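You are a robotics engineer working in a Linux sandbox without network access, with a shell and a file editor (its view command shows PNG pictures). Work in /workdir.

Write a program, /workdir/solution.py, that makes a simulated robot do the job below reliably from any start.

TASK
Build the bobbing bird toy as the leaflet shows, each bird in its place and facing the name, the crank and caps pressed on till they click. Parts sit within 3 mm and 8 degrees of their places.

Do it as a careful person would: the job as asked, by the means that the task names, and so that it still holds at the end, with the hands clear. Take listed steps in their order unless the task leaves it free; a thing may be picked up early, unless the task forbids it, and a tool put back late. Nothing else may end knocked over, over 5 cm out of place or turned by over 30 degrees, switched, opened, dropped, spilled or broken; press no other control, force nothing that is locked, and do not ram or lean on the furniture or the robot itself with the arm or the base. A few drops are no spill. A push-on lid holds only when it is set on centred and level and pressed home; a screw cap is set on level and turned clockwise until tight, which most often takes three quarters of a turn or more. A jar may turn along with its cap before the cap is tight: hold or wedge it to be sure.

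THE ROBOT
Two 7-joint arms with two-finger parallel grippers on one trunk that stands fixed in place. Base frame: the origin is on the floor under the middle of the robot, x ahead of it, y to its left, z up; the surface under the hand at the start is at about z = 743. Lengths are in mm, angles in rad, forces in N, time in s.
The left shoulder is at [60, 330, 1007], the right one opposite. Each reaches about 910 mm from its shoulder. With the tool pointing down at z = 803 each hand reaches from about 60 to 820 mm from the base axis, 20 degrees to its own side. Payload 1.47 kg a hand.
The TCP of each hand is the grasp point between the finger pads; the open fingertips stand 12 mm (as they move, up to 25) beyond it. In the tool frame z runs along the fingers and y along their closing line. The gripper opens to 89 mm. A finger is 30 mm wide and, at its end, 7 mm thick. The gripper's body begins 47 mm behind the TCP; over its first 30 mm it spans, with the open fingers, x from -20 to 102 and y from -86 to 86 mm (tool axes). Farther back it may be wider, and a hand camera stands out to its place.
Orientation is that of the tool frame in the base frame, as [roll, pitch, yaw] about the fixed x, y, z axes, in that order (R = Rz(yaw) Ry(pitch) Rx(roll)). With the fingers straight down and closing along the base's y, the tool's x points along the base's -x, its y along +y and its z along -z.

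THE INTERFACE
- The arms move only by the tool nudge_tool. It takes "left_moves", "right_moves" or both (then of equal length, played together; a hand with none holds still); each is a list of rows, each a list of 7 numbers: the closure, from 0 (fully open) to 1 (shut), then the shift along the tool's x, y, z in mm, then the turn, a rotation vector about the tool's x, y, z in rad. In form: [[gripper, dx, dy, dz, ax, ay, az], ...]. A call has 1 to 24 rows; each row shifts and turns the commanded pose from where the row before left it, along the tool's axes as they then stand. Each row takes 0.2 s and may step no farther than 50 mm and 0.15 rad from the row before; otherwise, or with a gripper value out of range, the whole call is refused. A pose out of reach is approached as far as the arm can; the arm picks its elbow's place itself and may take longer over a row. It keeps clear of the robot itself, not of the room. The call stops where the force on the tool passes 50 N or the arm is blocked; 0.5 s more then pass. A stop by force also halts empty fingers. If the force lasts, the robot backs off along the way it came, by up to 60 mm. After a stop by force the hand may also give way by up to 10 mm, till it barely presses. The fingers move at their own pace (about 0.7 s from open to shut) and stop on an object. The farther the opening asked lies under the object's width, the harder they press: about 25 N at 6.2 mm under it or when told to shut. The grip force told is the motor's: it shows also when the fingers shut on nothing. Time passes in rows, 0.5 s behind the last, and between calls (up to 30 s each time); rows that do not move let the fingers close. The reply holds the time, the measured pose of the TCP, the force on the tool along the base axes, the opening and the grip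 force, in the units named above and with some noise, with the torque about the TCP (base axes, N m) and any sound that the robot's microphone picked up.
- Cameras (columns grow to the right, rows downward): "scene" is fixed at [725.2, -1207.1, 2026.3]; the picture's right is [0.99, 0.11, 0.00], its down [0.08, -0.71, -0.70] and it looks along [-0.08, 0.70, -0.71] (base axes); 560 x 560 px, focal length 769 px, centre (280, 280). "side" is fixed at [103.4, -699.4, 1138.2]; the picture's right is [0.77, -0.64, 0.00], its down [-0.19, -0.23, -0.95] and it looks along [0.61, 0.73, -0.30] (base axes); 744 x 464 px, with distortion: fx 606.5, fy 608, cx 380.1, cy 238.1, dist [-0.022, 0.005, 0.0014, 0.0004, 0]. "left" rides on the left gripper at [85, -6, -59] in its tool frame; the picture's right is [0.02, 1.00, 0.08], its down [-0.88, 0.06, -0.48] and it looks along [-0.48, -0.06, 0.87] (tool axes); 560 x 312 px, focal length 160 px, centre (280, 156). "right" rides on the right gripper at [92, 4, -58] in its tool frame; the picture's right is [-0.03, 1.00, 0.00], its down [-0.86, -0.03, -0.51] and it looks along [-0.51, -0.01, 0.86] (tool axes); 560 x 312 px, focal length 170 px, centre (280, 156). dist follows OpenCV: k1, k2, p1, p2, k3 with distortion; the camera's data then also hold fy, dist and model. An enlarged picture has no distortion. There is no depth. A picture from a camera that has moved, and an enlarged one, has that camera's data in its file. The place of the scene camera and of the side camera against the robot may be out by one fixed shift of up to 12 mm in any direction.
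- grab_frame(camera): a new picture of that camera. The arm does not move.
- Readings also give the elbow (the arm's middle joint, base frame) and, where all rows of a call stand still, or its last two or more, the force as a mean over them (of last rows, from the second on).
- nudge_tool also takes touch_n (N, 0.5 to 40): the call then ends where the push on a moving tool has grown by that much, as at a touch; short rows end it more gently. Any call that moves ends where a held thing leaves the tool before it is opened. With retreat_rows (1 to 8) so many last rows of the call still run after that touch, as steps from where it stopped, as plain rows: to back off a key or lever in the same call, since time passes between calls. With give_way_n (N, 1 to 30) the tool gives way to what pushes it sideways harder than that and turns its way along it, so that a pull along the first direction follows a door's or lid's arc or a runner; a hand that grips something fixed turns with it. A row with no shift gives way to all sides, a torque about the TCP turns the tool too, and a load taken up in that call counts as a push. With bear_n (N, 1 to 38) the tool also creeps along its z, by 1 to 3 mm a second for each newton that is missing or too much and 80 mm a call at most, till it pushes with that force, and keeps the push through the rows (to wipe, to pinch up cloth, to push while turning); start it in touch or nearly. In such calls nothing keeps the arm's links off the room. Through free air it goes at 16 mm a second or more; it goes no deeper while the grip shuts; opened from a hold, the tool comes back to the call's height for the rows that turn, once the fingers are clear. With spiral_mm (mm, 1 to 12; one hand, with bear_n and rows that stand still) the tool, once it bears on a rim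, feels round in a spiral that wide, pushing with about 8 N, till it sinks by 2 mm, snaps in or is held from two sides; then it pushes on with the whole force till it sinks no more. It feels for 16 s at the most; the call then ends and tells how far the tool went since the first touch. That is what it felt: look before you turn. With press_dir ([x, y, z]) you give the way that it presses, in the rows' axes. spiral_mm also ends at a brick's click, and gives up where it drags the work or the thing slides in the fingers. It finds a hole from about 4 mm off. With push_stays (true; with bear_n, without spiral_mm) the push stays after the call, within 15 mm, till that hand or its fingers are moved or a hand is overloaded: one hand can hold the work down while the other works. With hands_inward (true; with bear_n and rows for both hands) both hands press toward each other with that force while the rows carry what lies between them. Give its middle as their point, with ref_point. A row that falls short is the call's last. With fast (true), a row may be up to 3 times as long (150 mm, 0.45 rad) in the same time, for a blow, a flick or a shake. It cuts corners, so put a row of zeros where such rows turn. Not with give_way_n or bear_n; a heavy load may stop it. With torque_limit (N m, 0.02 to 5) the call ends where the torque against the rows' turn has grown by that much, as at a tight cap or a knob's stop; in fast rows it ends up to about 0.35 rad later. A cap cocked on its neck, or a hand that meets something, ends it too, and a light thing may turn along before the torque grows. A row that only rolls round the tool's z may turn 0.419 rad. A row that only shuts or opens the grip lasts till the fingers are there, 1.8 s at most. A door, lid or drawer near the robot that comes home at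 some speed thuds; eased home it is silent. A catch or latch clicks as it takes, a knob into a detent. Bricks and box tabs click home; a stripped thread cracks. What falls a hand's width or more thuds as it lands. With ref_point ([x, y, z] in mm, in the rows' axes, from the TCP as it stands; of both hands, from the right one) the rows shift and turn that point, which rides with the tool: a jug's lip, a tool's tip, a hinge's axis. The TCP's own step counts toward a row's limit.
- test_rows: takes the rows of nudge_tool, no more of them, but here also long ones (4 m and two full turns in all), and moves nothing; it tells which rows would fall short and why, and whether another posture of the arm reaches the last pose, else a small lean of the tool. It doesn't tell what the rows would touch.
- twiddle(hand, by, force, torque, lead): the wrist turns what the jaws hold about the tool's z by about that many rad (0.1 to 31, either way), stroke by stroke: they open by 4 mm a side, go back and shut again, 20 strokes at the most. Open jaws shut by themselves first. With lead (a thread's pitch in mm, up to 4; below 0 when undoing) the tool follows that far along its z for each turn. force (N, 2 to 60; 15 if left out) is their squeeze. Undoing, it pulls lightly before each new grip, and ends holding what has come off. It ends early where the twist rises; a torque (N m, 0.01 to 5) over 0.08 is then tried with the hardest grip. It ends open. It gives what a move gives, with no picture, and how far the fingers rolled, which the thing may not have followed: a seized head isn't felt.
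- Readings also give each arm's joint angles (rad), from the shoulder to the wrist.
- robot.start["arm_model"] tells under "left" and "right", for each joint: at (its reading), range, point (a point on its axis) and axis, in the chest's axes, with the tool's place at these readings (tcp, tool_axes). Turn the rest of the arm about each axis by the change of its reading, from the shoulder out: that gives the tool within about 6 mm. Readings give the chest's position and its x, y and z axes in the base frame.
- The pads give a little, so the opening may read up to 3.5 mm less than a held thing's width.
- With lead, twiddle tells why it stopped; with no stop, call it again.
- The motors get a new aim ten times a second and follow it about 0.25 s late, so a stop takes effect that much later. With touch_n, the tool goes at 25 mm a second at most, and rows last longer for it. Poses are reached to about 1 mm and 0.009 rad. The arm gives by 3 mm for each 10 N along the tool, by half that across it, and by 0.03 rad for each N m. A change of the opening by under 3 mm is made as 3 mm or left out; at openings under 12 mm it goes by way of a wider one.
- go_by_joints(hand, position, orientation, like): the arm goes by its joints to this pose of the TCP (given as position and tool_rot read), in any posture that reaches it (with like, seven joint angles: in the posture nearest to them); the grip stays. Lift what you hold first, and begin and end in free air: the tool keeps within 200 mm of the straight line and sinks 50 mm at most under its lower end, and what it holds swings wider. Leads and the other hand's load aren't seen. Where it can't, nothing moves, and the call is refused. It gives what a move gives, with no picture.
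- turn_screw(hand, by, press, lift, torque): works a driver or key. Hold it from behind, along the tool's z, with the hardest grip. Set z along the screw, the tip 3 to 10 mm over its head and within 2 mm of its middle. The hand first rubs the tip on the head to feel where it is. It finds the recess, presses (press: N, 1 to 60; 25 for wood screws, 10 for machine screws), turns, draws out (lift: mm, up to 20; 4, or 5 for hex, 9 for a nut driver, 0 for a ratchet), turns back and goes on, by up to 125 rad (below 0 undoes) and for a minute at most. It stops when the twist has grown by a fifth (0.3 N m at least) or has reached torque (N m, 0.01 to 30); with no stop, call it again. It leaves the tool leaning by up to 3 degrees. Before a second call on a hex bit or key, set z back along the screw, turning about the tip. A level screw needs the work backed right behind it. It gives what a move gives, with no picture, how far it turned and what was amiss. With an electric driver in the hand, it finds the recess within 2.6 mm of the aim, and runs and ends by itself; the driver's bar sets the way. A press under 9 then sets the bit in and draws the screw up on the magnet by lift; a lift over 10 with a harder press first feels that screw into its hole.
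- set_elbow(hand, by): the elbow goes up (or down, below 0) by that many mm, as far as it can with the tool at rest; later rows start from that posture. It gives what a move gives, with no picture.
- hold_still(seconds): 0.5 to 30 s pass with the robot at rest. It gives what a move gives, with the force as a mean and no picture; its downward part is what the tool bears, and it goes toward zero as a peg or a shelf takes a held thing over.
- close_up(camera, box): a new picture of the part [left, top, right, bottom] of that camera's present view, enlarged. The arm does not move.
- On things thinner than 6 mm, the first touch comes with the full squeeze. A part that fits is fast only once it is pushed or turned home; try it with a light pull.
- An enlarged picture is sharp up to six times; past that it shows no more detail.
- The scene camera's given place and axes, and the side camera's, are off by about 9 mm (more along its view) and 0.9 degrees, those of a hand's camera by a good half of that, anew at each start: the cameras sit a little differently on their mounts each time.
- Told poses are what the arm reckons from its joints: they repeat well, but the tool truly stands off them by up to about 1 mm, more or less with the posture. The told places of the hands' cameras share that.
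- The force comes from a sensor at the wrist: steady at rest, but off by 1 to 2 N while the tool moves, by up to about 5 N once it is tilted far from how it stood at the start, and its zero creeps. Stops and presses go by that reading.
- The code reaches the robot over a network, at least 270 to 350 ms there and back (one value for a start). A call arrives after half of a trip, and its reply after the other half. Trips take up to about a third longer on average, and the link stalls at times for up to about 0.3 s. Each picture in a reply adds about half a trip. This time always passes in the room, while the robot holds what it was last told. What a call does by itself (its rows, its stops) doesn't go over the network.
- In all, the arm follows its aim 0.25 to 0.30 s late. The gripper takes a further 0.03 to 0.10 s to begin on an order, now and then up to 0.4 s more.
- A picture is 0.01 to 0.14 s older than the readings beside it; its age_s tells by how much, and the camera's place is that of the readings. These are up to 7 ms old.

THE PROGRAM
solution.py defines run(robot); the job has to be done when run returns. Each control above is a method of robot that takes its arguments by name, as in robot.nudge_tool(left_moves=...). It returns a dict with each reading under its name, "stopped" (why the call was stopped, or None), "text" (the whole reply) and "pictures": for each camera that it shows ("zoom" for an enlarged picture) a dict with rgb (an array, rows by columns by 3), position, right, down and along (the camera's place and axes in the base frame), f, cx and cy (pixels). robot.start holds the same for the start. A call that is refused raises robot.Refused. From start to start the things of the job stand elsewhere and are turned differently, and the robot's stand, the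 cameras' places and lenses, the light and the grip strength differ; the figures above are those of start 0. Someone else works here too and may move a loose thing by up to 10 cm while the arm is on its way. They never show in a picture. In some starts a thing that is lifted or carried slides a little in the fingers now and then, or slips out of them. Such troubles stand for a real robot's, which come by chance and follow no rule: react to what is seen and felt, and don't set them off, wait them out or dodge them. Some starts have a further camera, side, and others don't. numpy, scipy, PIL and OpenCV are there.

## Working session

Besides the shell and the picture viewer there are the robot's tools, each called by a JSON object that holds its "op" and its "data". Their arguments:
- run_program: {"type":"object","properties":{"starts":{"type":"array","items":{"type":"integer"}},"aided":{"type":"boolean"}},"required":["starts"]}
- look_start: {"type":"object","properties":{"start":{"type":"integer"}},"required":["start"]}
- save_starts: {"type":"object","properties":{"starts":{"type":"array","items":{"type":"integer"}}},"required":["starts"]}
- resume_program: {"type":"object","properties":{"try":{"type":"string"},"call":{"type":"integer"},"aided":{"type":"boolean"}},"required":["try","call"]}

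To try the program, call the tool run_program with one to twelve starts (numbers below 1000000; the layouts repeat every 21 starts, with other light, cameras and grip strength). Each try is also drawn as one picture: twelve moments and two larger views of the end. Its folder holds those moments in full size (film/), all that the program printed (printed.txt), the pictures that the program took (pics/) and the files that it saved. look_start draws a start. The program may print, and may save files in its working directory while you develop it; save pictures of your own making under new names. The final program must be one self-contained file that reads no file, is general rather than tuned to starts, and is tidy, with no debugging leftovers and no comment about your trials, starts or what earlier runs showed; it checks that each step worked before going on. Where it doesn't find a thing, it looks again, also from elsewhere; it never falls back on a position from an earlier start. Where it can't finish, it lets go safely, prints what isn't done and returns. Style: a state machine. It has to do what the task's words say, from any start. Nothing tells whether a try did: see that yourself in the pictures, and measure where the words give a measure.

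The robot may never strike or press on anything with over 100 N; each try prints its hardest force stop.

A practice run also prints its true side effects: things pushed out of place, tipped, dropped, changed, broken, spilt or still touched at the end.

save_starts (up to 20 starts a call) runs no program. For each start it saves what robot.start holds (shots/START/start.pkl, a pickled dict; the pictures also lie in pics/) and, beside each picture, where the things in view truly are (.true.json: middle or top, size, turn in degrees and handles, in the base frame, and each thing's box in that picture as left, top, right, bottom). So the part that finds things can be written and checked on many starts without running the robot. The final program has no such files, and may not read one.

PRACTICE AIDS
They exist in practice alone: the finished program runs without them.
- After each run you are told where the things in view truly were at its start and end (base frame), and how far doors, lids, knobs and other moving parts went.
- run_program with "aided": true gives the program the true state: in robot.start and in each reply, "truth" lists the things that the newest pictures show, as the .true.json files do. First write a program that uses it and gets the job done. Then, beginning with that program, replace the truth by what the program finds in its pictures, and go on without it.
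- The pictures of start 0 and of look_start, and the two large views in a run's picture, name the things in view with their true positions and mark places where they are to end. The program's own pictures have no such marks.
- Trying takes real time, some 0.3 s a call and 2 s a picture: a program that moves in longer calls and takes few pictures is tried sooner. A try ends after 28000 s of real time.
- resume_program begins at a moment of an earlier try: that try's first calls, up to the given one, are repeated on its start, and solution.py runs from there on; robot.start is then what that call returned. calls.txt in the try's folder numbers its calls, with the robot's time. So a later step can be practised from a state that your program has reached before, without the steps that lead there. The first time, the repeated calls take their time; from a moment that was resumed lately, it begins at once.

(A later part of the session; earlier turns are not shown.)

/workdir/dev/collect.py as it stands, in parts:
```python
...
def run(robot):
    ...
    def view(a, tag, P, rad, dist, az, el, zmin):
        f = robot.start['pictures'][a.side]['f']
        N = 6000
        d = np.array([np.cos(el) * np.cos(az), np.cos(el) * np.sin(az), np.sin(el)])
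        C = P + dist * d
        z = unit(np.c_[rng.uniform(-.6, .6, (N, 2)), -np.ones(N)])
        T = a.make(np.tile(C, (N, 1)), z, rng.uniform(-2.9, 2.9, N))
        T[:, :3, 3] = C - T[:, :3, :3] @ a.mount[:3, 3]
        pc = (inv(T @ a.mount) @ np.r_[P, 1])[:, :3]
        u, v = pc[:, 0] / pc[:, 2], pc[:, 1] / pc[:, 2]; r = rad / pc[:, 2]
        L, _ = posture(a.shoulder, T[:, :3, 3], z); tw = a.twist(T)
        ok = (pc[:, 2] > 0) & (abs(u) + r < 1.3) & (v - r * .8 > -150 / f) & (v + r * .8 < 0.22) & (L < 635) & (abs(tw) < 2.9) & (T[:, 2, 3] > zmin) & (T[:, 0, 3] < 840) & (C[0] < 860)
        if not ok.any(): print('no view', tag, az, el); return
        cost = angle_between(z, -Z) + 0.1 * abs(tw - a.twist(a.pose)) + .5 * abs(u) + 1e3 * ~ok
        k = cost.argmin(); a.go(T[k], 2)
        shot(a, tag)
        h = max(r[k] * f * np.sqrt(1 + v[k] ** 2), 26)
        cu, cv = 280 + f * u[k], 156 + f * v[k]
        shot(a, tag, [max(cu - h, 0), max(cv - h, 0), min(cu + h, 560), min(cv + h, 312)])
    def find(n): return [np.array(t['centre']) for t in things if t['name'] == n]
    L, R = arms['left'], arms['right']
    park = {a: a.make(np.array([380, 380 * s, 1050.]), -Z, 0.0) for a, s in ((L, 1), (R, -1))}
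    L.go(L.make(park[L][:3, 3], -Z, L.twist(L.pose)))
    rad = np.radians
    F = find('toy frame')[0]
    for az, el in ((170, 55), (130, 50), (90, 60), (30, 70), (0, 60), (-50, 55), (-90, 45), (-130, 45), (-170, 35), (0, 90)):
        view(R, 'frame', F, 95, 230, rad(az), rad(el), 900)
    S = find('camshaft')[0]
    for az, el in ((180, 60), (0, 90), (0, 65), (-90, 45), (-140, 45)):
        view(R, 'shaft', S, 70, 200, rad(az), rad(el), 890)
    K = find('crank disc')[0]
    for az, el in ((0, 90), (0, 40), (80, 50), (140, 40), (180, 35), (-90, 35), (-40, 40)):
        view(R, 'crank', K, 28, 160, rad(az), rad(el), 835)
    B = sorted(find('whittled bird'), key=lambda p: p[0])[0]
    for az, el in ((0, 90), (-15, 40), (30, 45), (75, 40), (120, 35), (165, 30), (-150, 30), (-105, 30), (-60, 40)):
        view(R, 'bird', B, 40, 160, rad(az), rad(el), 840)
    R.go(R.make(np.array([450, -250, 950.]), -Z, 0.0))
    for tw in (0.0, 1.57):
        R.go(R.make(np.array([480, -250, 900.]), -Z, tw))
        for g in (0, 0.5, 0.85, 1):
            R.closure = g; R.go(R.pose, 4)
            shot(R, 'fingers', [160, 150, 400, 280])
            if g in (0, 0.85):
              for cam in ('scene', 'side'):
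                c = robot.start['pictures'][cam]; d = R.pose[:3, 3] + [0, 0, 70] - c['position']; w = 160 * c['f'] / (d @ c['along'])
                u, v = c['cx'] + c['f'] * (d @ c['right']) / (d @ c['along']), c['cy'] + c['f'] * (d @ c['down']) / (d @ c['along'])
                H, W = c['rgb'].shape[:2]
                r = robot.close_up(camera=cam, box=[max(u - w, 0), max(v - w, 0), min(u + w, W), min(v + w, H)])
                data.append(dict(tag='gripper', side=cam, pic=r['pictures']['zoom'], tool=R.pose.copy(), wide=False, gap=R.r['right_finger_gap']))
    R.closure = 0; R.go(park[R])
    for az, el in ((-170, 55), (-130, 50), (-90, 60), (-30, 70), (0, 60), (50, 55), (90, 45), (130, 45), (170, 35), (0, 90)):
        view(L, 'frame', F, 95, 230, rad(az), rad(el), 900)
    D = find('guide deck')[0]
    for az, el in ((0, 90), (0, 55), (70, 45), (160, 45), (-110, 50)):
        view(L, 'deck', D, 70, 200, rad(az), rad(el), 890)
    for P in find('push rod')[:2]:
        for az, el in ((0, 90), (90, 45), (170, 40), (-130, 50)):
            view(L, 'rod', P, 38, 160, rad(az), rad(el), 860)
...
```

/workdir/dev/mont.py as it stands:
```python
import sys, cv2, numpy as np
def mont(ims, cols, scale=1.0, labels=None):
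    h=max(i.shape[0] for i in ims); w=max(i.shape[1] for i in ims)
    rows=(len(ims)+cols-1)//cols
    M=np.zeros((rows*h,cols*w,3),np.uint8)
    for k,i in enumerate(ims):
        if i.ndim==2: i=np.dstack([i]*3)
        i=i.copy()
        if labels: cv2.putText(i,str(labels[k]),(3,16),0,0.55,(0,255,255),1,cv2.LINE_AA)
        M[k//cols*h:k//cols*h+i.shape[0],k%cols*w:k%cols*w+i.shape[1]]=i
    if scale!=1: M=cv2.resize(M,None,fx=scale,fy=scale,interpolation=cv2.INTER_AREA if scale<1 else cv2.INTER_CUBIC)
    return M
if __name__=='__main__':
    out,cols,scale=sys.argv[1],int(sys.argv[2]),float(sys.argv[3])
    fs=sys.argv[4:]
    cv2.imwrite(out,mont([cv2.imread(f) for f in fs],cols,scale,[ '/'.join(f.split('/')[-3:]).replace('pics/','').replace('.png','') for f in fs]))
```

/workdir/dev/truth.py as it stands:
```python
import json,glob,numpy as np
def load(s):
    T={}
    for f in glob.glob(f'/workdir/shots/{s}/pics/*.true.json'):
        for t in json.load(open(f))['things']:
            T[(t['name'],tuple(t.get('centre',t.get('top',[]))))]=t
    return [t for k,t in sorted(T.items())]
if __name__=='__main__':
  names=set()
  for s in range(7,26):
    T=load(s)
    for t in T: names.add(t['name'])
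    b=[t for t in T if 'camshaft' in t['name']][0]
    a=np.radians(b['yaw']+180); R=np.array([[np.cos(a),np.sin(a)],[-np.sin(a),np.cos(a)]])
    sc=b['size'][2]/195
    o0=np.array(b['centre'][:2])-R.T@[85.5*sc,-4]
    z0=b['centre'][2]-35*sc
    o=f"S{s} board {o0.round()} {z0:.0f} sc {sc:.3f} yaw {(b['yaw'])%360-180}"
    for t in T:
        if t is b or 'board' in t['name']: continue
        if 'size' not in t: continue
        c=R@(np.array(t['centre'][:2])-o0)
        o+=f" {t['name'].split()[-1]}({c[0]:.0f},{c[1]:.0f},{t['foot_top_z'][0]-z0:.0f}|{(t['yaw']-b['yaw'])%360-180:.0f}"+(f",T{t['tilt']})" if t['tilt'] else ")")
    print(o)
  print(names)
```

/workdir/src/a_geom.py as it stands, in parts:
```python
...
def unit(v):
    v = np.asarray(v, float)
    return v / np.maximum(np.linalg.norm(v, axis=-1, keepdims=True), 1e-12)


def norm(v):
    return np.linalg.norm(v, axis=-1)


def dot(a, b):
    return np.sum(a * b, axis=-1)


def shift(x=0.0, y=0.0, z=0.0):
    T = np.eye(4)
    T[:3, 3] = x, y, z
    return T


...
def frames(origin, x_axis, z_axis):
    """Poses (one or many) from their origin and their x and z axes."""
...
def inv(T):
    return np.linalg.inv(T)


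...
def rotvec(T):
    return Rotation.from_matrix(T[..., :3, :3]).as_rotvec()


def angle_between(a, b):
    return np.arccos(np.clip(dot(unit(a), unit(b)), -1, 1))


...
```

```bash
cd /workdir; d=$(ls -d runs/* | tail -1); cut -c1-170 $d/printed.txt | head -36
```

```text
left 5 err [  39.6 -126.1   26. ] [-0.005 -0.004  0.38 ] tw 2.79 [ 1.13 -0.59 -0.72  2.26 -0.39  1.36 -2.42] stopped in row 3 (left hand): the arm was blocked; the comman
right 4 err [ 0.8  0.5 -0.6] [ 0.001 -0.001 -0.003] tw -2.62 [ 2.7  -0.55 -2.02  1.72 -0.67  1.19 -2.22] None [236.9, -362.1, 1243.9]
right 6 err [-0.5  0.2  0.2] [-0.003  0.006 -0.001] tw -1.74 [ 2.89 -0.61 -2.12  1.6  -0.72  1.3  -1.35] None [255.9, -334.0, 1230.9]
right 7 err [ 0.2  0.2 -0.1] [-0.002 -0.004  0.008] tw -0.95 [ 2.85 -0.63 -2.14  1.54 -0.6   1.26 -0.6 ] None [261.0, -344.0, 1225.9]
right 7 err [-0.7  0.4 -0.6] [-0.     0.002 -0.001] tw -0.11 [ 2.83 -0.61 -2.17  1.48 -0.52  1.33  0.2 ] None [257.0, -346.9, 1230.1]
right 3 err [ 0.4 -0.5  0.8] [-0.004 -0.002 -0.005] tw 0.28 [ 2.92 -0.76 -2.23  1.29 -0.54  1.37  0.58] None [288.1, -340.0, 1197.9]
right 7 err [0.4 0.5 0. ] [ 0.002 -0.001  0.002] tw 1.08 [ 2.83 -0.65 -2.32  1.43 -0.34  1.22  1.32] None [266.9, -356.1, 1219.2]
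right 6 err [-0.2 -0.  -0.3] [-0.001  0.001  0.   ] tw 1.77 [ 2.7  -0.52 -2.37  1.64 -0.09  1.07  1.91] None [235.9, -373.2, 1243.1]
right 5 err [-0.7  0.7  0.5] [ 0.001 -0.003 -0.001] tw 2.57 [ 2.65 -0.22 -2.36  2.03  0.07  0.74  2.55] None [164.9, -344.0, 1284.9]
right 3 err [ 0.7 -0.5 -0.3] [-0.004  0.003  0.004] tw 2.75 [ 2.79 -0.04 -2.24  2.33 -0.32  0.44  2.99] None [114.9, -305.9, 1298.0]
right 4 err [ 4.8 10.3  4.1] [ 0.025 -0.022  0.021] tw 2.37 [ 3.07 -1.06 -1.81  1.   -1.05  1.7   2.79] None [323.8, -297.8, 1140.9]
right 3 err [ 45.5  38.5 -60.4] [-0.07   0.096 -0.144] tw 2.54 [ 3.06 -1.18 -1.62  0.99 -1.26  1.76  2.84] None [336.2, -301.0, 1116.1]
right 10 err [ 0.1 -0.6 -0.3] [0.002 0.001 0.003] tw 0.90 [ 3.04 -1.28 -1.61  0.96 -1.34  1.66  1.32] None [344.8, -306.0, 1090.0]
no view shaft 0.0 1.1344640137963142
right 8 err [-0.2  0.2  0.3] [ 0.004 -0.002  0.001] tw 1.73 [ 2.88 -1.42 -1.52  0.82 -1.26  1.48  2.09] None [353.0, -352.9, 1054.0]
right 6 err [-0.3 -0.4  0.3] [-0.006  0.007 -0.004] tw 2.68 [ 2.83 -0.85 -2.26  1.42 -0.72  0.85  3.05] None [303.0, -365.1, 1175.0]
right 4 err [0.9 1.  0.1] [-0.001 -0.002  0.003] tw 2.72 [ 2.69 -0.73 -2.3   1.52 -0.56  1.14  3.06] None [275.8, -391.0, 1202.0]
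right 18 err [ 0.7 -0.2 -0.3] [-0.003  0.006  0.005] tw 0.05 [ 2.43 -1.02 -1.92  1.54 -0.88  1.46  0.58] None [289.0, -462.0, 1144.0]
right 9 err [ 0.1 -0.1  0.1] [ 0.004 -0.    -0.005] tw -1.21 [ 2.22 -1.08 -1.7   1.84 -1.11  1.4  -0.55] None [258.8, -506.9, 1140.1]
right 8 err [-0.4 -0.4  0.2] [0.002 0.002 0.   ] tw -2.22 [ 2.09 -1.09 -1.62  2.08 -1.37  1.34 -1.41] None [235.9, -530.1, 1140.1]
right 4 err [ 0.9  0.4 -0.1] [ 0.003 -0.005  0.003] tw -2.90 [ 1.78 -1.2  -1.56  2.32 -1.59  1.1  -1.94] None [168.8, -584.9, 1115.1]
right 32 err [-0.1 -0.5 -0.8] [-0.002 -0.004 -0.001] tw 1.54 [ 2.08 -0.98 -1.88  1.82 -0.65  1.1   2.04] None [225.9, -525.8, 1158.0]
right 7 err [-0.3 -0.7  0.7] [-0.006 -0.     0.003] tw 0.74 [ 2.33 -1.05 -1.88  1.57 -0.83  1.42  1.28] None [277.0, -484.9, 1139.0]
right 3 err [0.3 0.7 0.7] [ 0.004  0.005 -0.002] tw 0.64 [ 1.84 -0.87 -1.61  2.05 -0.92  1.25  1.28] None [171.0, -534.1, 1193.8]
right 3 err [-0.1 -0.5  0.5] [-0.    -0.003 -0.004] tw 0.36 [ 2.31 -1.12 -1.89  1.35 -0.9   1.55  0.85] None [279.9, -497.0, 1119.0]
right 7 err [-0.4  0.  -0.8] [-0.002 -0.     0.001] tw -0.56 [ 2.2  -1.09 -1.78  1.57 -1.1   1.55  0.02] None [257.8, -512.9, 1132.9]
right 6 err [ 0.1  0.1 -0.3] [ 0.003  0.001 -0.002] tw -1.25 [ 2.19 -1.1  -1.73  1.69 -1.23  1.6  -0.62] None [257.0, -514.9, 1132.0]
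right 6 err [-0.4 -0.   0.7] [-0.002  0.     0.005] tw -2.03 [ 2.01 -1.07 -1.65  1.99 -1.42  1.47 -1.24] None [217.1, -543.2, 1143.0]
right 5 err [-0.4  0.3  0. ] [ 0.001 -0.002  0.002] tw -2.83 [ 1.57 -1.21 -1.56  2.33 -1.74  1.1  -1.81] None [112.1, -604.0, 1111.2]
right 38 err [ 0.3 -0.1  0.2] [-0.005  0.004 -0.003] tw 2.40 [ 1.58 -1.   -1.77  2.16 -1.04  0.69  3.06] None [114.0, -582.1, 1157.2]
right 6 err [-0.2  0.8 -0.2] [ 0.003 -0.003  0.   ] tw 1.47 [ 1.76 -1.25 -1.7   1.79 -0.88  1.15  2.09] None [163.1, -596.1, 1093.9]
right 6 err [-0.4 -0.3 -0.6] [-0.003  0.005  0.002] tw 0.91 [ 2.13 -1.21 -1.75  1.43 -0.97  1.54  1.48] None [251.9, -537.0, 1101.1]
right 11 err [-0.4  1.   0.1] [-0.002 -0.     0.001] tw 0.00 [ 1.82 -1.15 -1.18  2.23 -1.    1.6   0.81] None [171.9, -568.1, 1146.2]
right 2 err [-0.4 -0.1  0.4] [ 0.007 -0.    -0.002] tw 0.00 [ 1.89 -1.18 -1.33  2.21 -1.11  1.51  0.8 ] None [193.0, -566.0, 1130.0]
right 1 err [0.9 0.1 0.1] [-0.     0.002 -0.   ] tw -0.01 [ 1.9  -1.18 -1.34  2.21 -1.12  1.51  0.8 ] None [193.0, -566.0, 1130.0]
right 1 err [-0.  0.  0.] [0. 0. 0.] tw -0.01 [ 1.9  -1.18 -1.34  2.21 -1.12  1.51  0.8 ] None [193.0, -566.0, 1130.0]
```

```bash
cd /workdir && d=runs/005_start21; head -1 $d/printed.txt; grep -v None $d/printed.txt | tail -n +2; grep left $d/printed.txt | head -5; head -4 $d/calls.txt; python3 - <<'E'
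import pickle,cv2,sys
sys.path.insert(0,'dev')
from mont import mont
D=pickle.load(open('runs/005_start21/data.pkl','rb'))
d=D['data']
z=[(i,x) for i,x in enumerate(d) if not x['wide'] and x['tag'] in('frame','shaft','crank')][:20]
cv2.imwrite('v/a.png',mont([x['pic']['rgb'][:,:,::-1] for i,x in z],4,0.85,[f"{i} {x['tag']}" for i,x in z]))
z=[(i,x) for i,x in enumerate(d) if not x['wide'] and x['tag'] in('gripper',)]
cv2.imwrite('v/b.png',mont([x['pic']['rgb'][:,:,::-1] for i,x in z],4,0.65,[f"{i} {x['tag']}" for i,x in z]))
E
```

```text
left 5 err [  39.6 -126.1   26. ] [-0.005 -0.004  0.38 ] tw 2.79 [ 1.13 -0.59 -0.72  2.26 -0.39  1.36 -2.42] stopped in row 3 (left hand): the arm was blocked; the commanded pose is now the measured one [36.0, 462.1, 1273.0]
no view shaft 0.0 1.1344640137963142
no view frame 0.0 1.0471975511965976
left 5 err [  39.6 -126.1   26. ] [-0.005 -0.004  0.38 ] tw 2.79 [ 1.13 -0.59 -0.72  2.26 -0.39  1.36 -2.42] stopped in row 3 (left hand): the arm was blocked; the commanded pose is now the measured one [36.0, 462.1, 1273.0]
left 10 err [-1.8  0.6 -1.5] [ 0.003  0.005 -0.008] tw 2.46 [ 1.07  0.86 -0.61  0.97  0.37  1.26 -2.62] None [207.1, 125.0, 1164.9]
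left 9 err [ 0.1 -0.6  0.6] [ 0.008 -0.003  0.004] tw 1.18 [ 1.22  1.   -0.9   0.88  0.42  1.41 -1.42] None [190.1, 96.0, 1137.1]
left 10 err [-0.2  0.  -0.5] [-0.005 -0.002 -0.001] tw -0.11 [ 1.21  1.04 -0.98  0.84  0.68  1.47 -0.16] None [196.0, 95.3, 1129.9]
left 4 err [-0.2  0.5 -0.1] [ 0.    -0.003 -0.001] tw 0.56 [ 0.94  1.   -0.85  0.81  0.67  1.39 -0.79] None [249.0, 139.0, 1136.1]
1 1.3 s nudge_tool
2 3.4 s nudge_tool
3 3.7 s grab_frame
4 4.2 s close_up
```

View /workdir/v/a.png

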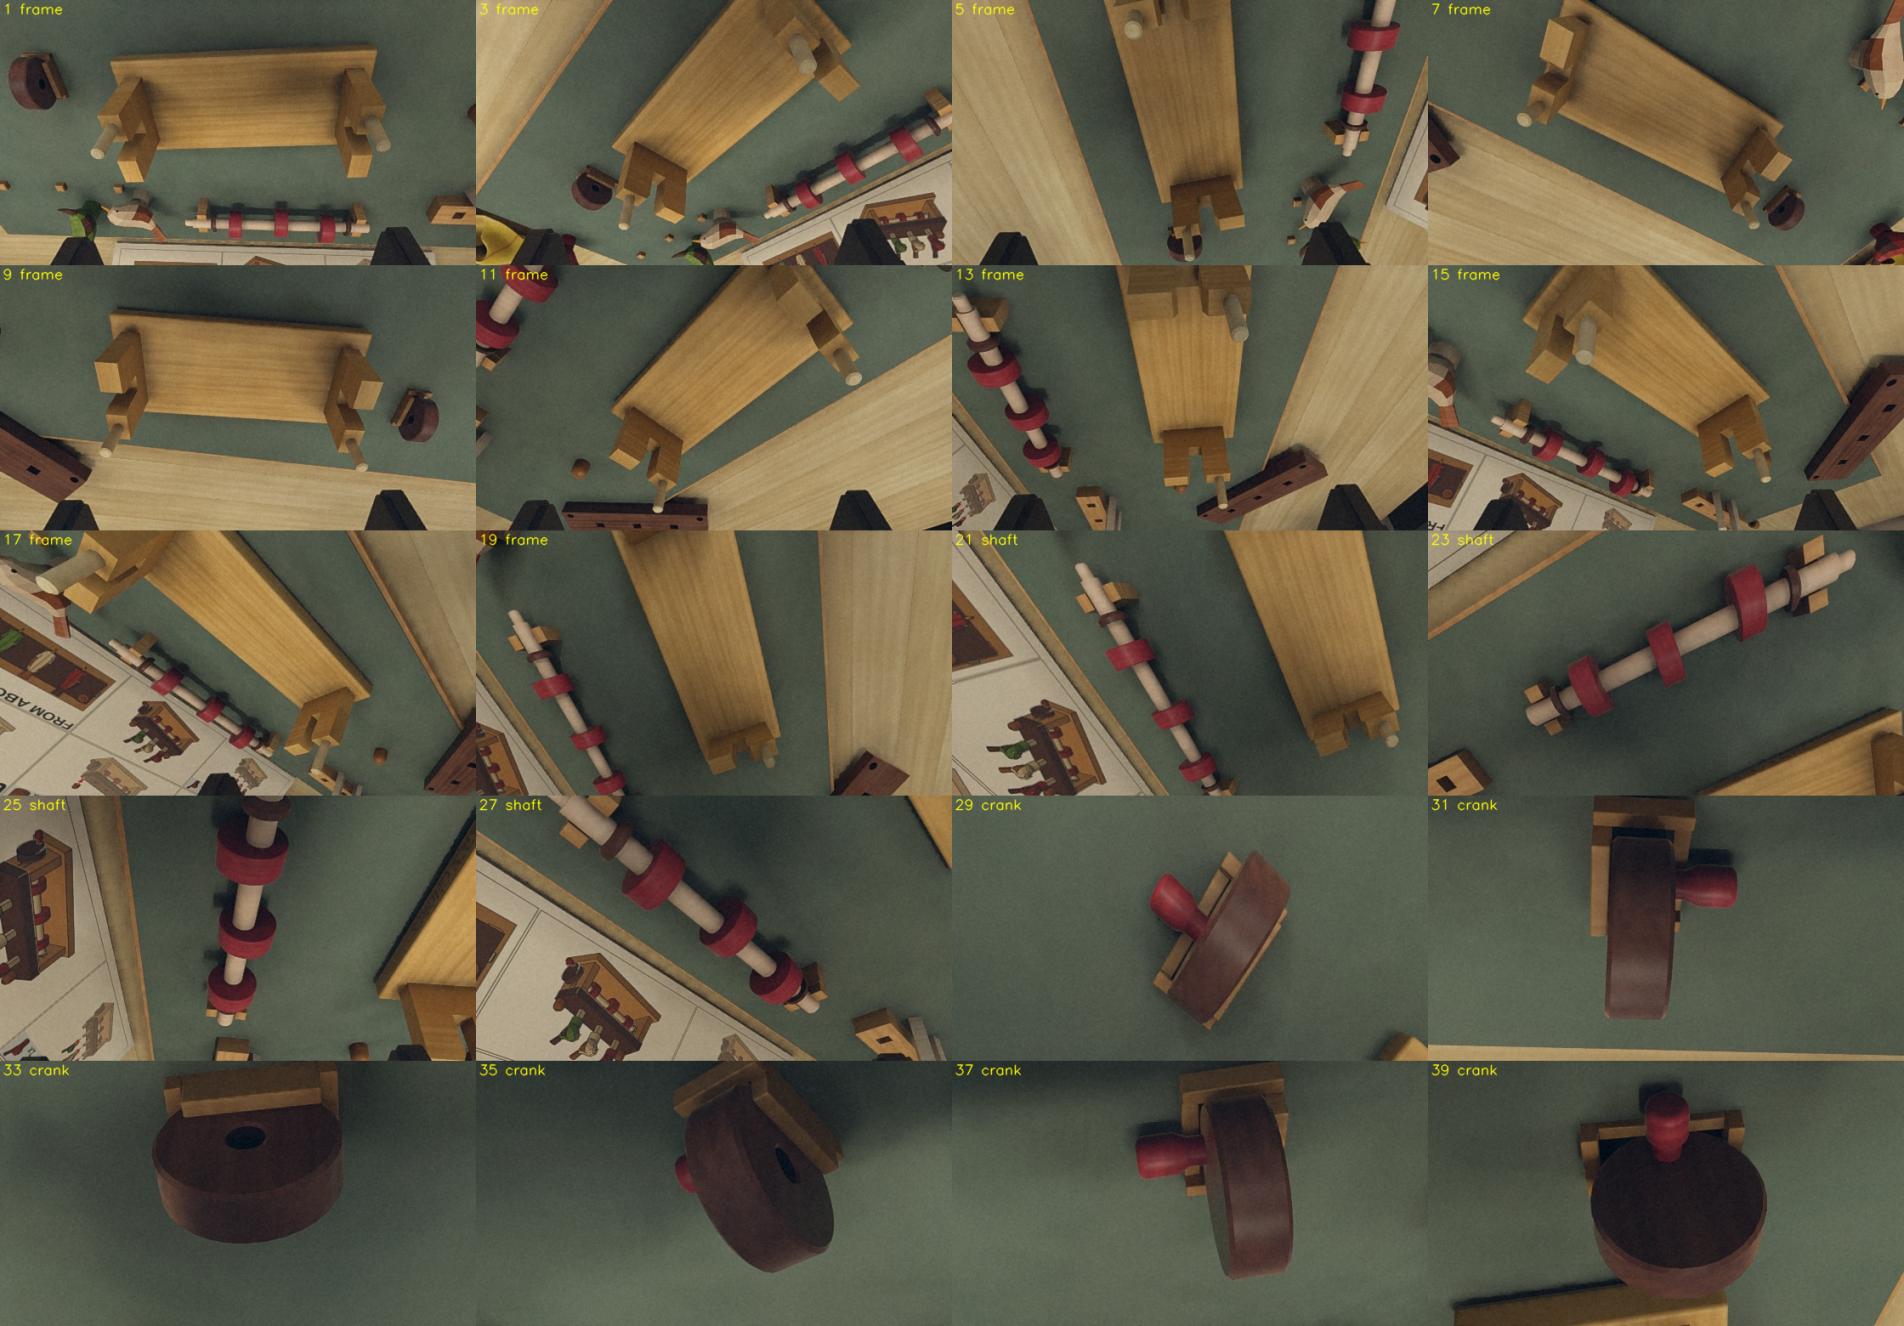

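View /workdir/v/b.png

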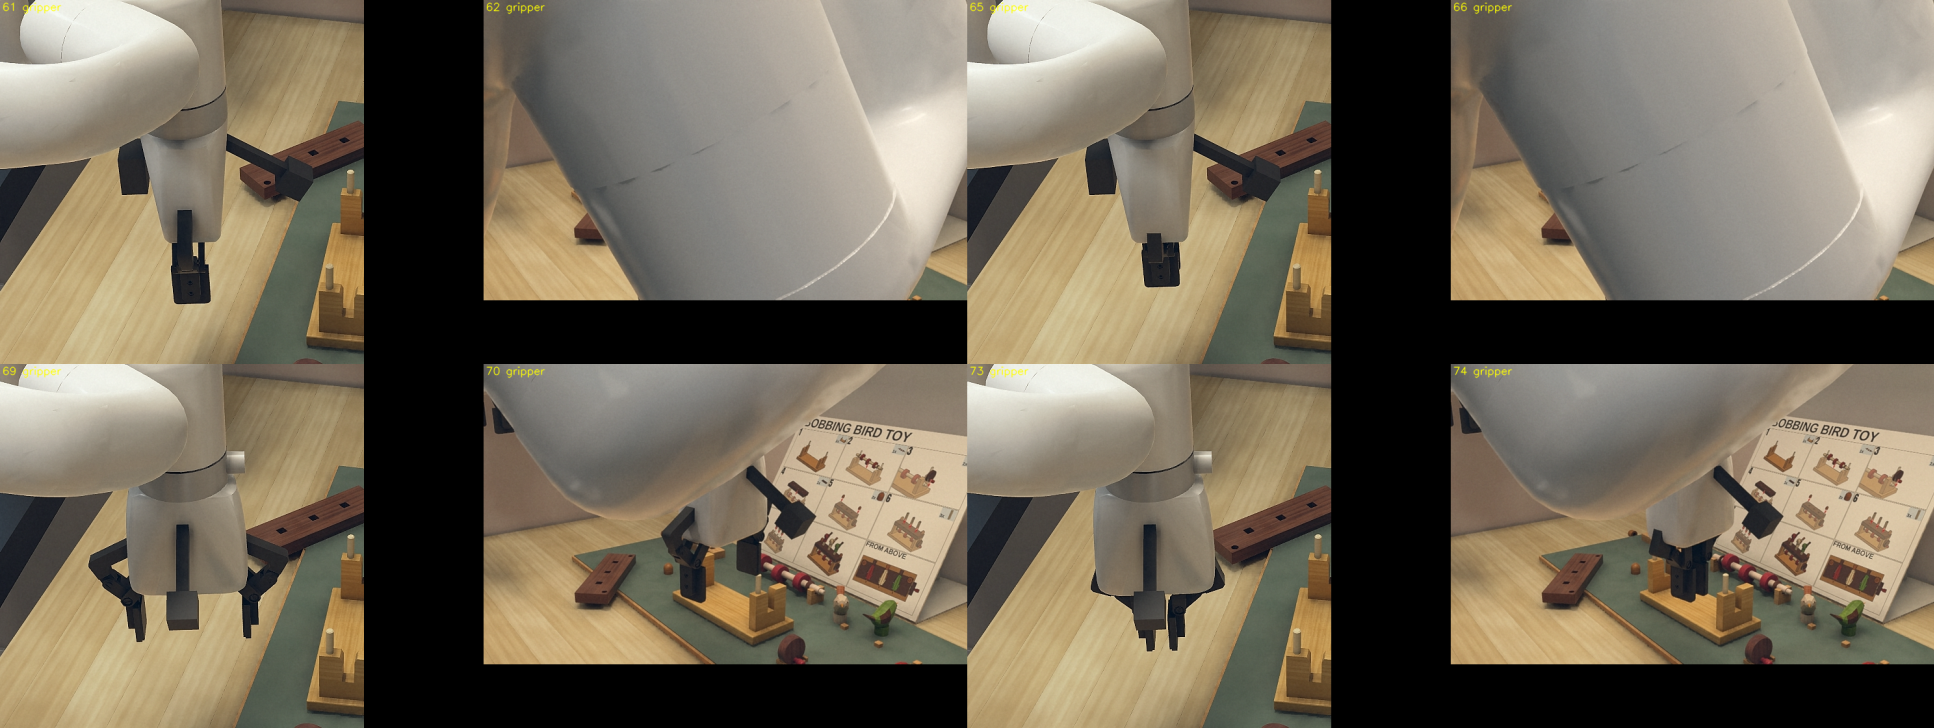

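```bash
cd /workdir && cat > dev/ortho.py <<'E'
import pickle,numpy as np,cv2,sys
sys.path.insert(0,'/workdir/dev')
from truth import load
from mont import mont
ims=[]
for s,cam in ((0,'left'),(0,'scene'),(4,'scene'),(1,'left'),(10,'left'),(8,'left')):
    d=pickle.load(open(f'shots/{s}/start.pkl','rb')); c=d['pictures'][cam]
    T=load(s); z=[t for t in T if t['name']=='camshaft'][0]['centre'][2]-35
    xs=np.arange(1200,-100,-2.5); ys=np.arange(900,-800,-2.5)
    P=np.stack([*np.meshgrid(xs,ys,indexing='ij'),np.full((len(xs),len(ys)),z)],-1)-c['position']
    w=np.maximum(P@c['along'],1e-3)
    im=cv2.remap(c['rgb'][:,:,::-1].copy(),(c['cx']+c['f']*(P@c['right'])/w).astype('f'),(c['cy']+c['f']*(P@c['down'])/w).astype('f'),cv2.INTER_LINEAR)
    for y in range(-800,901,200): cv2.line(im,(int((900-y)/2.5),0),(int((900-y)/2.5),600),(255,255,0),1); cv2.putText(im,str(y),(int((900-y)/2.5),510),0,.4,(0,255,255))
    for x in range(0,1201,200): cv2.line(im,(0,int((1200-x)/2.5)),(700,int((1200-x)/2.5)),(255,255,0),1); cv2.putText(im,str(x),(0,int((1200-x)/2.5)),0,.4,(0,255,255))
    ims.append(im)
cv2.imwrite('v/a.png',mont(ims,3,0.85))
# shelf front lower edge
for s,px in ((0,[(445,0),(418,225),(383,560)]),(4,[(541,0),(477,560)]),(16,[(513,0),(385,560)])):
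    d=pickle.load(open(f'shots/{s}/start.pkl','rb')); c=d['pictures']['scene']
    b=[t for t in load(s) if 'board' in t['name']][0]; a=np.radians(b['yaw']+90); R=np.array([[np.cos(a),np.sin(a),0],[-np.sin(a),np.cos(a),0],[0,0,1]])
    o=R@(c['position']-[*b['centre'][:2],b['foot_top_z'][0]])
    for u,v in px:
        r=R@(c['along']+c['right']*(u-280)/c['f']+c['down']*(v-280)/c['f'])
        print(s,[ (h,round(o[0]+r[0]/r[2]*(h-o[2]))) for h in (400,500,600,700,800,1000)])
E
python3 dev/ortho.py
```

```text
0 [(400, 212), (500, 204), (600, 195), (700, 186), (800, 177), (1000, 159)]
0 [(400, 191), (500, 185), (600, 178), (700, 172), (800, 165), (1000, 153)]
0 [(400, 183), (500, 177), (600, 172), (700, 166), (800, 161), (1000, 150)]
4 [(400, 221), (500, 204), (600, 187), (700, 169), (800, 152), (1000, 118)]
4 [(400, 225), (500, 207), (600, 190), (700, 172), (800, 154), (1000, 119)]
16 [(400, 177), (500, 172), (600, 168), (700, 163), (800, 158), (1000, 149)]
16 [(400, 163), (500, 160), (600, 158), (700, 155), (800, 153), (1000, 148)]
```

View /workdir/v/a.png

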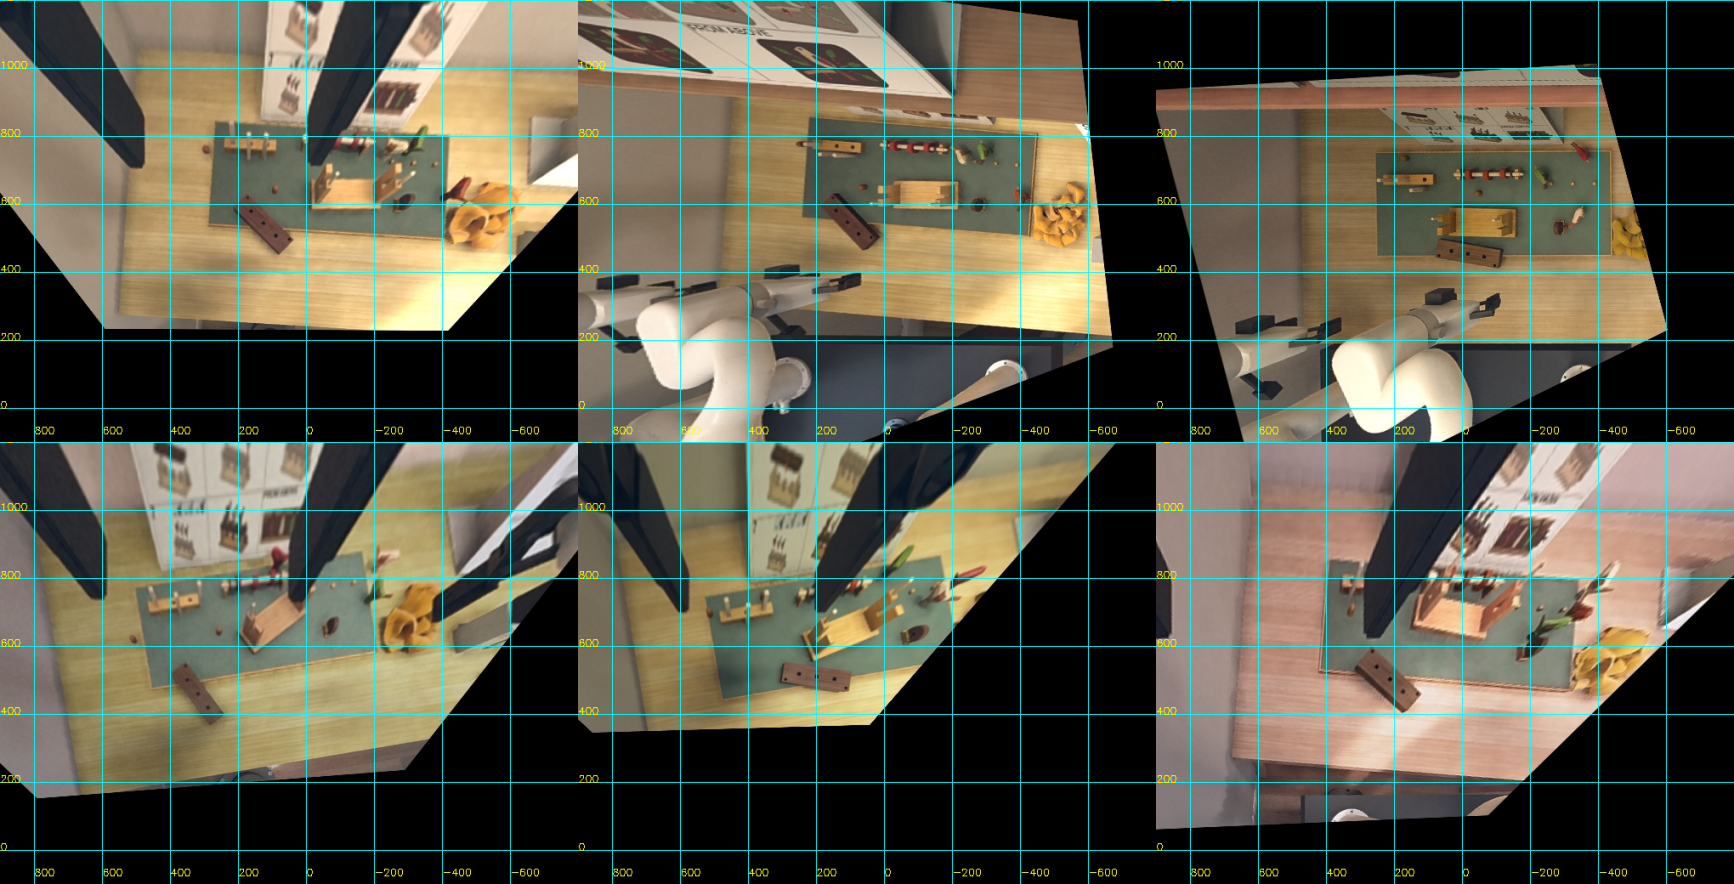

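```bash
cd /workdir && cat > dev/arm0.py <<'E'

UPPER_ARM, UPPER_BEND, FOREARM, FOREARM_BEND, WRIST_OFFSET, TOOL_LENGTH = 297.7, 0.1773, 351.2, 0.2225, 76.0, 247.0
def solve(shoulder, T):
    tcp, x_axis, axis = T[..., :3, 3], T[..., :3, 0], T[..., :3, 2]
    flange = tcp - TOOL_LENGTH * axis - shoulder
    hinge = unit(np.cross(Z, flange))
    for _ in range(10):
        out = unit(np.cross(axis, hinge))
        wrist = flange - WRIST_OFFSET * out
        stretch = norm(wrist)
        span = np.clip(stretch, 100, UPPER_ARM + FOREARM - 0.1)
        slope = angle_between(Z, wrist)
        q2 = slope - np.arccos((UPPER_ARM ** 2 + span ** 2 - FOREARM ** 2) / (2 * UPPER_ARM * span)) - UPPER_BEND
        dip = slope + np.arccos((FOREARM ** 2 + span ** 2 - UPPER_ARM ** 2) / (2 * FOREARM * span)) + FOREARM_BEND
        ahead = unit(wrist * [1, 1, 0]); side = np.cross(Z, ahead)
        fore = np.sin(dip)[..., None] * ahead + np.cos(dip)[..., None] * Z
        bend = np.cross(fore, axis); sign = np.where(dot(bend, side) < 0, -1, 1)
        hinge = unit(bend) * sign[..., None]
    q5 = np.arctan2(dot(np.cross(side, hinge), fore), dot(side, hinge))
    q7 = np.arctan2(dot(np.cross(out, x_axis), axis), dot(out, x_axis))
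    return np.stack([np.arctan2(ahead[..., 1], ahead[..., 0]), q2, 0 * q2, dip - q2, q5, sign * angle_between(fore, axis), q7], -1), stretch

def posture(shoulder, tcp, axis):
    flange = tcp - TOOL_LENGTH * axis
    side = unit(np.cross(Z, flange - shoulder))
    out = unit(np.cross(axis, side))
    wrist = flange - WRIST_OFFSET * out
    return norm(wrist - shoulder), out

class Arm:
    def __init__(s, robot, side):
        s.robot, s.side = robot, side
        s.shoulder = np.array(robot.start['chest position']) + robot.start['arm_model'][side]['point'][0]
        s.take(robot.start); s.closure = 0.0
        s.mount = inv(s.pose) @ campose(robot.start['pictures'][side])
        s.signs = np.array([1,1,1,1,1,1,1] if side=='right' else [-1,1,-1,1,-1,1,-1])
    def take(s, r):
        s.r = r
        s.pose = shift(*r[s.side + '_position']); s.pose[:3, :3] = Rotation.from_euler('xyz', r[s.side + '_tool_rot']).as_matrix()
        s.q = np.array(r[s.side + '_joint angles'])
    def twist(s, T): return solve(s.shoulder, T)[0][..., 6]
    def make(s, p, z, tw):
        L, out = posture(s.shoulder, p, z)
        tw = np.asarray(tw)[..., None]
        return frames(p, np.cos(tw) * out + np.sin(tw) * np.cross(z, out), z)
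    def go(s, T, still=1):
        q, L = solve(s.shoulder, T); q = q * s.signs
        t0 = s.robot.hold_still(seconds=0.5)['time_s']; dq = abs(q - s.q).round(1)
        try:
            s.take(s.robot.go_by_joints(hand=s.side, position=T[:3, 3].tolist(), orientation=Rotation.from_matrix(T[:3, :3]).as_euler('xyz').tolist(), like=q.tolist()))
        except s.robot.Refused as e:
            print('refused', e)
        E = inv(T) @ s.pose
        print(s.side, 'dt %.1f' % (s.r['time_s'] - t0), dq, 'err', E[:3, 3].round(1), (1000*rotvec(E)).round(), (100*(s.q - q)).round(), 'L%d' % L, s.r['stopped'])
    def grip(s, g):
        s.take(s.robot.nudge_tool(**{s.side + '_moves': [[g, 0, 0, 0, 0, 0, 0]] * 2}))
def campose(c):
    T = np.eye(4); T[:3, :3] = Rotation.from_matrix(np.array([c['right'], c['down'], c['along']]).T).as_matrix(); T[:3, 3] = c['position']; return T
E
python3 - <<'E'
s=open('dev/collect.py').read()
s=s.replace("L, _ = posture(a.shoulder, T[:, :3, 3], z); tw = a.twist(T)","q, L = solve(a.shoulder, T); tw = q[:, 6]").replace("(L < 635)","(L < 635) & (q[:, 5] > .35)")
s=s.replace("R.closure = g; R.go(R.pose, 4)","R.grip(g)").replace("R.closure = 0; R.go","R.grip(0); R.go").replace("[380, 380 * s, 1050.]","[400, 310 * s, 1020.]")
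s=s.replace("95, 230","110, 270").replace("70, 200","85, 220")
s=s.replace("for tw in (0.0, 1.57):","for tw in (0.0, 1.57, -1.57, -0.6):")
open('dev/collect.py','w').write(s)
E
cat src/a_geom.py dev/arm0.py dev/collect.py > solution.py
```

```text
(no output)
```

{"op": "run_program", "data": {"starts": [4], "aided": true}}

```text
start 4: the program ran to its end; ended at 366 s after 291 calls; force stops 0; side effects: none; picture: runs/006_start4/film.png
truly, at the start (base frame, mm): toy frame middle [550.0, -47.0, 797.0], turned -91.0 degrees; camshaft middle [692.0, -74.0, 772.0], turned -180.0 degrees; guide deck middle [459.0, -5.0, 756.0], turned 80.0 degrees; push rod middle [676.0, 220.0, 777.0], turned 84.0 degrees; whittled bird middle [753.0, -347.0, 772.0], turned -49.0 degrees; push rod middle [677.0, 171.0, 777.0], turned 175.0 degrees; whittled bird middle [571.0, -334.0, 772.0], turned 58.0 degrees; push rod middle [648.0, 128.0, 777.0], turned -164.0 degrees; whittled bird middle [683.0, -232.0, 772.0], turned 115.0 degrees; acorn cap middle [740.0, 186.0, 757.0], turned 104.0 degrees; acorn cap middle [636.0, -31.0, 757.0], turned -35.0 degrees; crank disc middle [534.0, -281.0, 767.0], turned 0.0 degrees; bobbing bird toy project board middle [604.0, -70.0, 754.0], turned -90.0 degrees; duster middle [528.0, -513.0, 755.0], its own corners [[615.0, -515.0, 736.0], [502.0, -577.0, 736.0], [530.0, -464.0, 736.0], [591.0, -499.0, 773.0]], 18% lying open
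truly, at the end (base frame, mm): toy frame middle [550.0, -47.0, 797.0], turned -91.0 degrees; camshaft middle [692.0, -74.0, 772.0], turned -180.0 degrees; guide deck middle [459.0, -5.0, 756.0], turned 80.0 degrees; push rod middle [676.0, 220.0, 777.0], turned 84.0 degrees; whittled bird middle [753.0, -347.0, 772.0], turned -49.0 degrees; push rod middle [677.0, 171.0, 777.0], turned 175.0 degrees; whittled bird middle [571.0, -334.0, 772.0], turned 58.0 degrees; push rod middle [648.0, 128.0, 777.0], turned -164.0 degrees; whittled bird middle [683.0, -232.0, 772.0], turned 115.0 degrees; acorn cap middle [740.0, 186.0, 757.0], turned 104.0 degrees; acorn cap middle [636.0, -31.0, 757.0], turned -35.0 degrees; crank disc middle [534.0, -281.0, 767.0], turned 0.0 degrees; bobbing bird toy project board middle [604.0, -70.0, 754.0], turned -90.0 degrees; leaflet middle [876.0, -69.0, 868.0], turned -90.0 degrees; duster middle [528.0, -513.0, 755.0], its own corners [[615.0, -515.0, 736.0], [502.0, -577.0, 736.0], [530.0, -464.0, 736.0], [591.0, -499.0, 773.0]], 18% lying open
5] [-1. -1.  4.] [ 1.  0. -1. -1.  1.  0. -1.] L620 None
left dt 2.6 [0.  0.1 0.  0.2 0.1 0.1 1.3] err [-0.3 -0.  -0.5] [-2.  2. -2.] [ 2. -0. -2.  0.  1.  0. -0.] L595 None
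left dt 1.8 [0.1 0.4 0.  0.6 0.2 0.4 0.4] err [-0.1 -0.1  0. ] [ 0. -1. -3.] [ 2.  0. -2.  0.  1. -0.  0.] L487 None
left dt 1.6 [0.3 0.3 0.  0.4 0.3 0.2 0.3] err [-0.2 -0.5  0.1] [-1.  6. -1.] [-9.  0. 10.  0. -0. -0.  0.] L398 None
left dt 5.5 [0.2 0.  0.1 0.1 0.6 0.3 3.9] err [ 0.3 -0.2  0.2] [-1. -2. -0.] [-7.  0.  8.  0.  0. -0.  0.] L364 None
left dt 2.4 [0.2 0.6 0.1 1.1 0.6 0.9 0.2] err [-0.3  0.1  0.1] [ 2. -0.  0.] [ 0. -0.  0.  0.  0. -0. -0.] L596 None
left dt 2.0 [0.  0.3 0.  0.8 0.  0.4 0.1] err [ 0.2  0.1 -0.5] [ 5.  1. -0.] [-1. -0.  1.  0.  0. -1.  0.] L458 None
left dt 3.3 [0.1 0.2 0.  0.3 0.1 0.2 2. ] err [ 0.1 -0.3 -0.2] [ 0. -1.  2.] [ 1.  0. -1. -0.  0.  0. -0.] L518 None
left dt 2.0 [0.2 0.3 0.  0.4 0.5 0.3 0.8] err [-0.   0.4 -0.7] [-2. -1. -4.] [ 9.  0. -9. -0.  2.  1. -1.] L421 None
left dt 4.8 [0.2 0.3 0.1 0.4 1.2 0.5 3.3] err [-0.1 -0.6 -0.2] [4. 0. 2.] [-10.  -0.  10.   0.   3.  -1.  -2.] L322 None
left dt 2.2 [0.2 0.6 0.1 1.  0.3 0.9 0.9] err [0.2 0.  0.2] [-6. -2. -2.] [-0.  1.  0. -1. -0.  1.  0.] L543 None
left dt 2.1 [0.8 0.  0.  0.1 0.3 0.3 0.1] err [-0.4 -0.3 -0. ] [-3. -1.  3.] [-1.  0.  2. -1. -1.  0.  0.] L532 None
left dt 4.2 [0.  0.1 0.  0.1 0.3 0.  2.8] err [-0.2  0.2  0. ] [ 3.  0. -1.] [ 1.  0. -1. -0.  1.  0. -0.] L551 None
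left dt 2.0 [0.2 0.3 0.  0.6 0.1 0.7 0.8] err [0.3 0.  0.2] [-4.  5. -2.] [ 1.  0. -0. -0. -1. -0.  2.] L432 None
left dt 5.7 [0.  0.2 0.  0.4 0.7 0.5 4.1] err [-0.2  0.3 -0.3] [ 4. -1. -3.] [-3.  0.  4.  0. -2.  0.  2.] L525 None
left dt 1.7 [0.1 0.2 0.  0.5 0.3 0.3 0.1] err [ 0.3  0.  -0.6] [2. 1. 1.] [-1. -0.  2.  0. -1. -0.  1.] L596 None
left dt 4.8 [0.  0.2 0.  0.4 0.4 0.2 3.3] err [0.1 0.  0.2] [-0.  4. -3.] [ 1. -0. -1.  0.  0.  0.  0.] L535 None
left dt 2.4 [0.2 0.2 0.  0.4 0.  0.6 1.2] err [ 0.  -0.2 -0. ] [ 0. -2. -2.] [ 1. -0. -1. -0.  2. -0. -1.] L451 None
left dt 5.8 [0.  0.2 0.  0.5 0.7 0.6 4.2] err [0.5 0.4 0. ] [ 0. -2. -4.] [-4. -0.  5.  0. -3.  0.  3.] L551 None
left dt 1.6 [0.2 0.2 0.1 0.3 0.3 0.1 0.4] err [ 0.2 -0.1 -0.2] [-1.  2. -6.] [ 0.  0. -0. -1.  1.  0.  0.] L590 None
left dt 4.1 [0.  0.1 0.  0.1 0.5 0.1 2.7] err [-0.2 -0.  -0.1] [0. 2. 1.] [ 2.  0. -4. -0.  3.  1. -1.] L604 None
left dt 2.0 [0.2 0.3 0.  0.7 0.5 0.7 0.5] err [-0.3 -0.  -0.4] [-1.  1. -5.] [-0.  0.  0. -0. -0. -0.  1.] L490 None
```

```bash
cd /workdir; d=$(ls -d runs/* | tail -1); cut -c1-170 $d/printed.txt | head -8; grep -v None $d/printed.txt
```

```text
left dt 2.1 [0.7 0.1 0.1 0.3 0.  0.1 0. ] err [-0.2  0.3  0. ] [ 4.  3. -5.] [ 1.  0. -1. -0.  0.  0.  0.] L370 None
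right dt 2.7 [0.4 0.7 0.7 0.4 0.1 0.3 0. ] err [ 0.6 -0.4 -0.5] [ 4. -2.  1.] [-0. -0.  0.  0. -1.  0.  0.] L497 None
right dt 1.9 [0.1 0.4 0.  0.6 0.1 0.2 0. ] err [ 0.7 -0.5  0. ] [ 2. -1. -3.] [-5. -0.  7.  1. -4. -0.  2.] L592 None
right dt 3.4 [0.1 0.1 0.1 0.  0.  0.1 1.3] err [ 0.2 -0.2 -0.1] [ 1.  0. -1.] [-1. -0.  2.  0. -1. -0.  0.] L585 None
right dt 2.4 [0.1 0.2 0.  0.2 0.  0.  1.1] err [-0.3 -0.1 -0.4] [-2.  1. -1.] [ 3. -0. -3.  0.  1. -0. -1.] L546 None
right dt 1.9 [0.1 0.2 0.  0.2 0.  0.1 0.5] err [-0.4  0.   0.3] [-1. -0.  2.] [ 0. -0. -0.  0.  0. -0.  0.] L576 None
right dt 1.7 [0.1 0.2 0.  0.4 0.1 0.2 0.3] err [-0.4  0.5  0.3] [-0. -4.  4.] [ 0. -0. -0. -0.  0.  0.  0.] L511 None
right dt 1.9 [0.1 0.3 0.  0.5 0.  0.2 0. ] err [-0.4 -0.  -0.2] [-1. -3. -4.] [ 3.  0. -3. -0. -0.  0. -0.] L394 None
```

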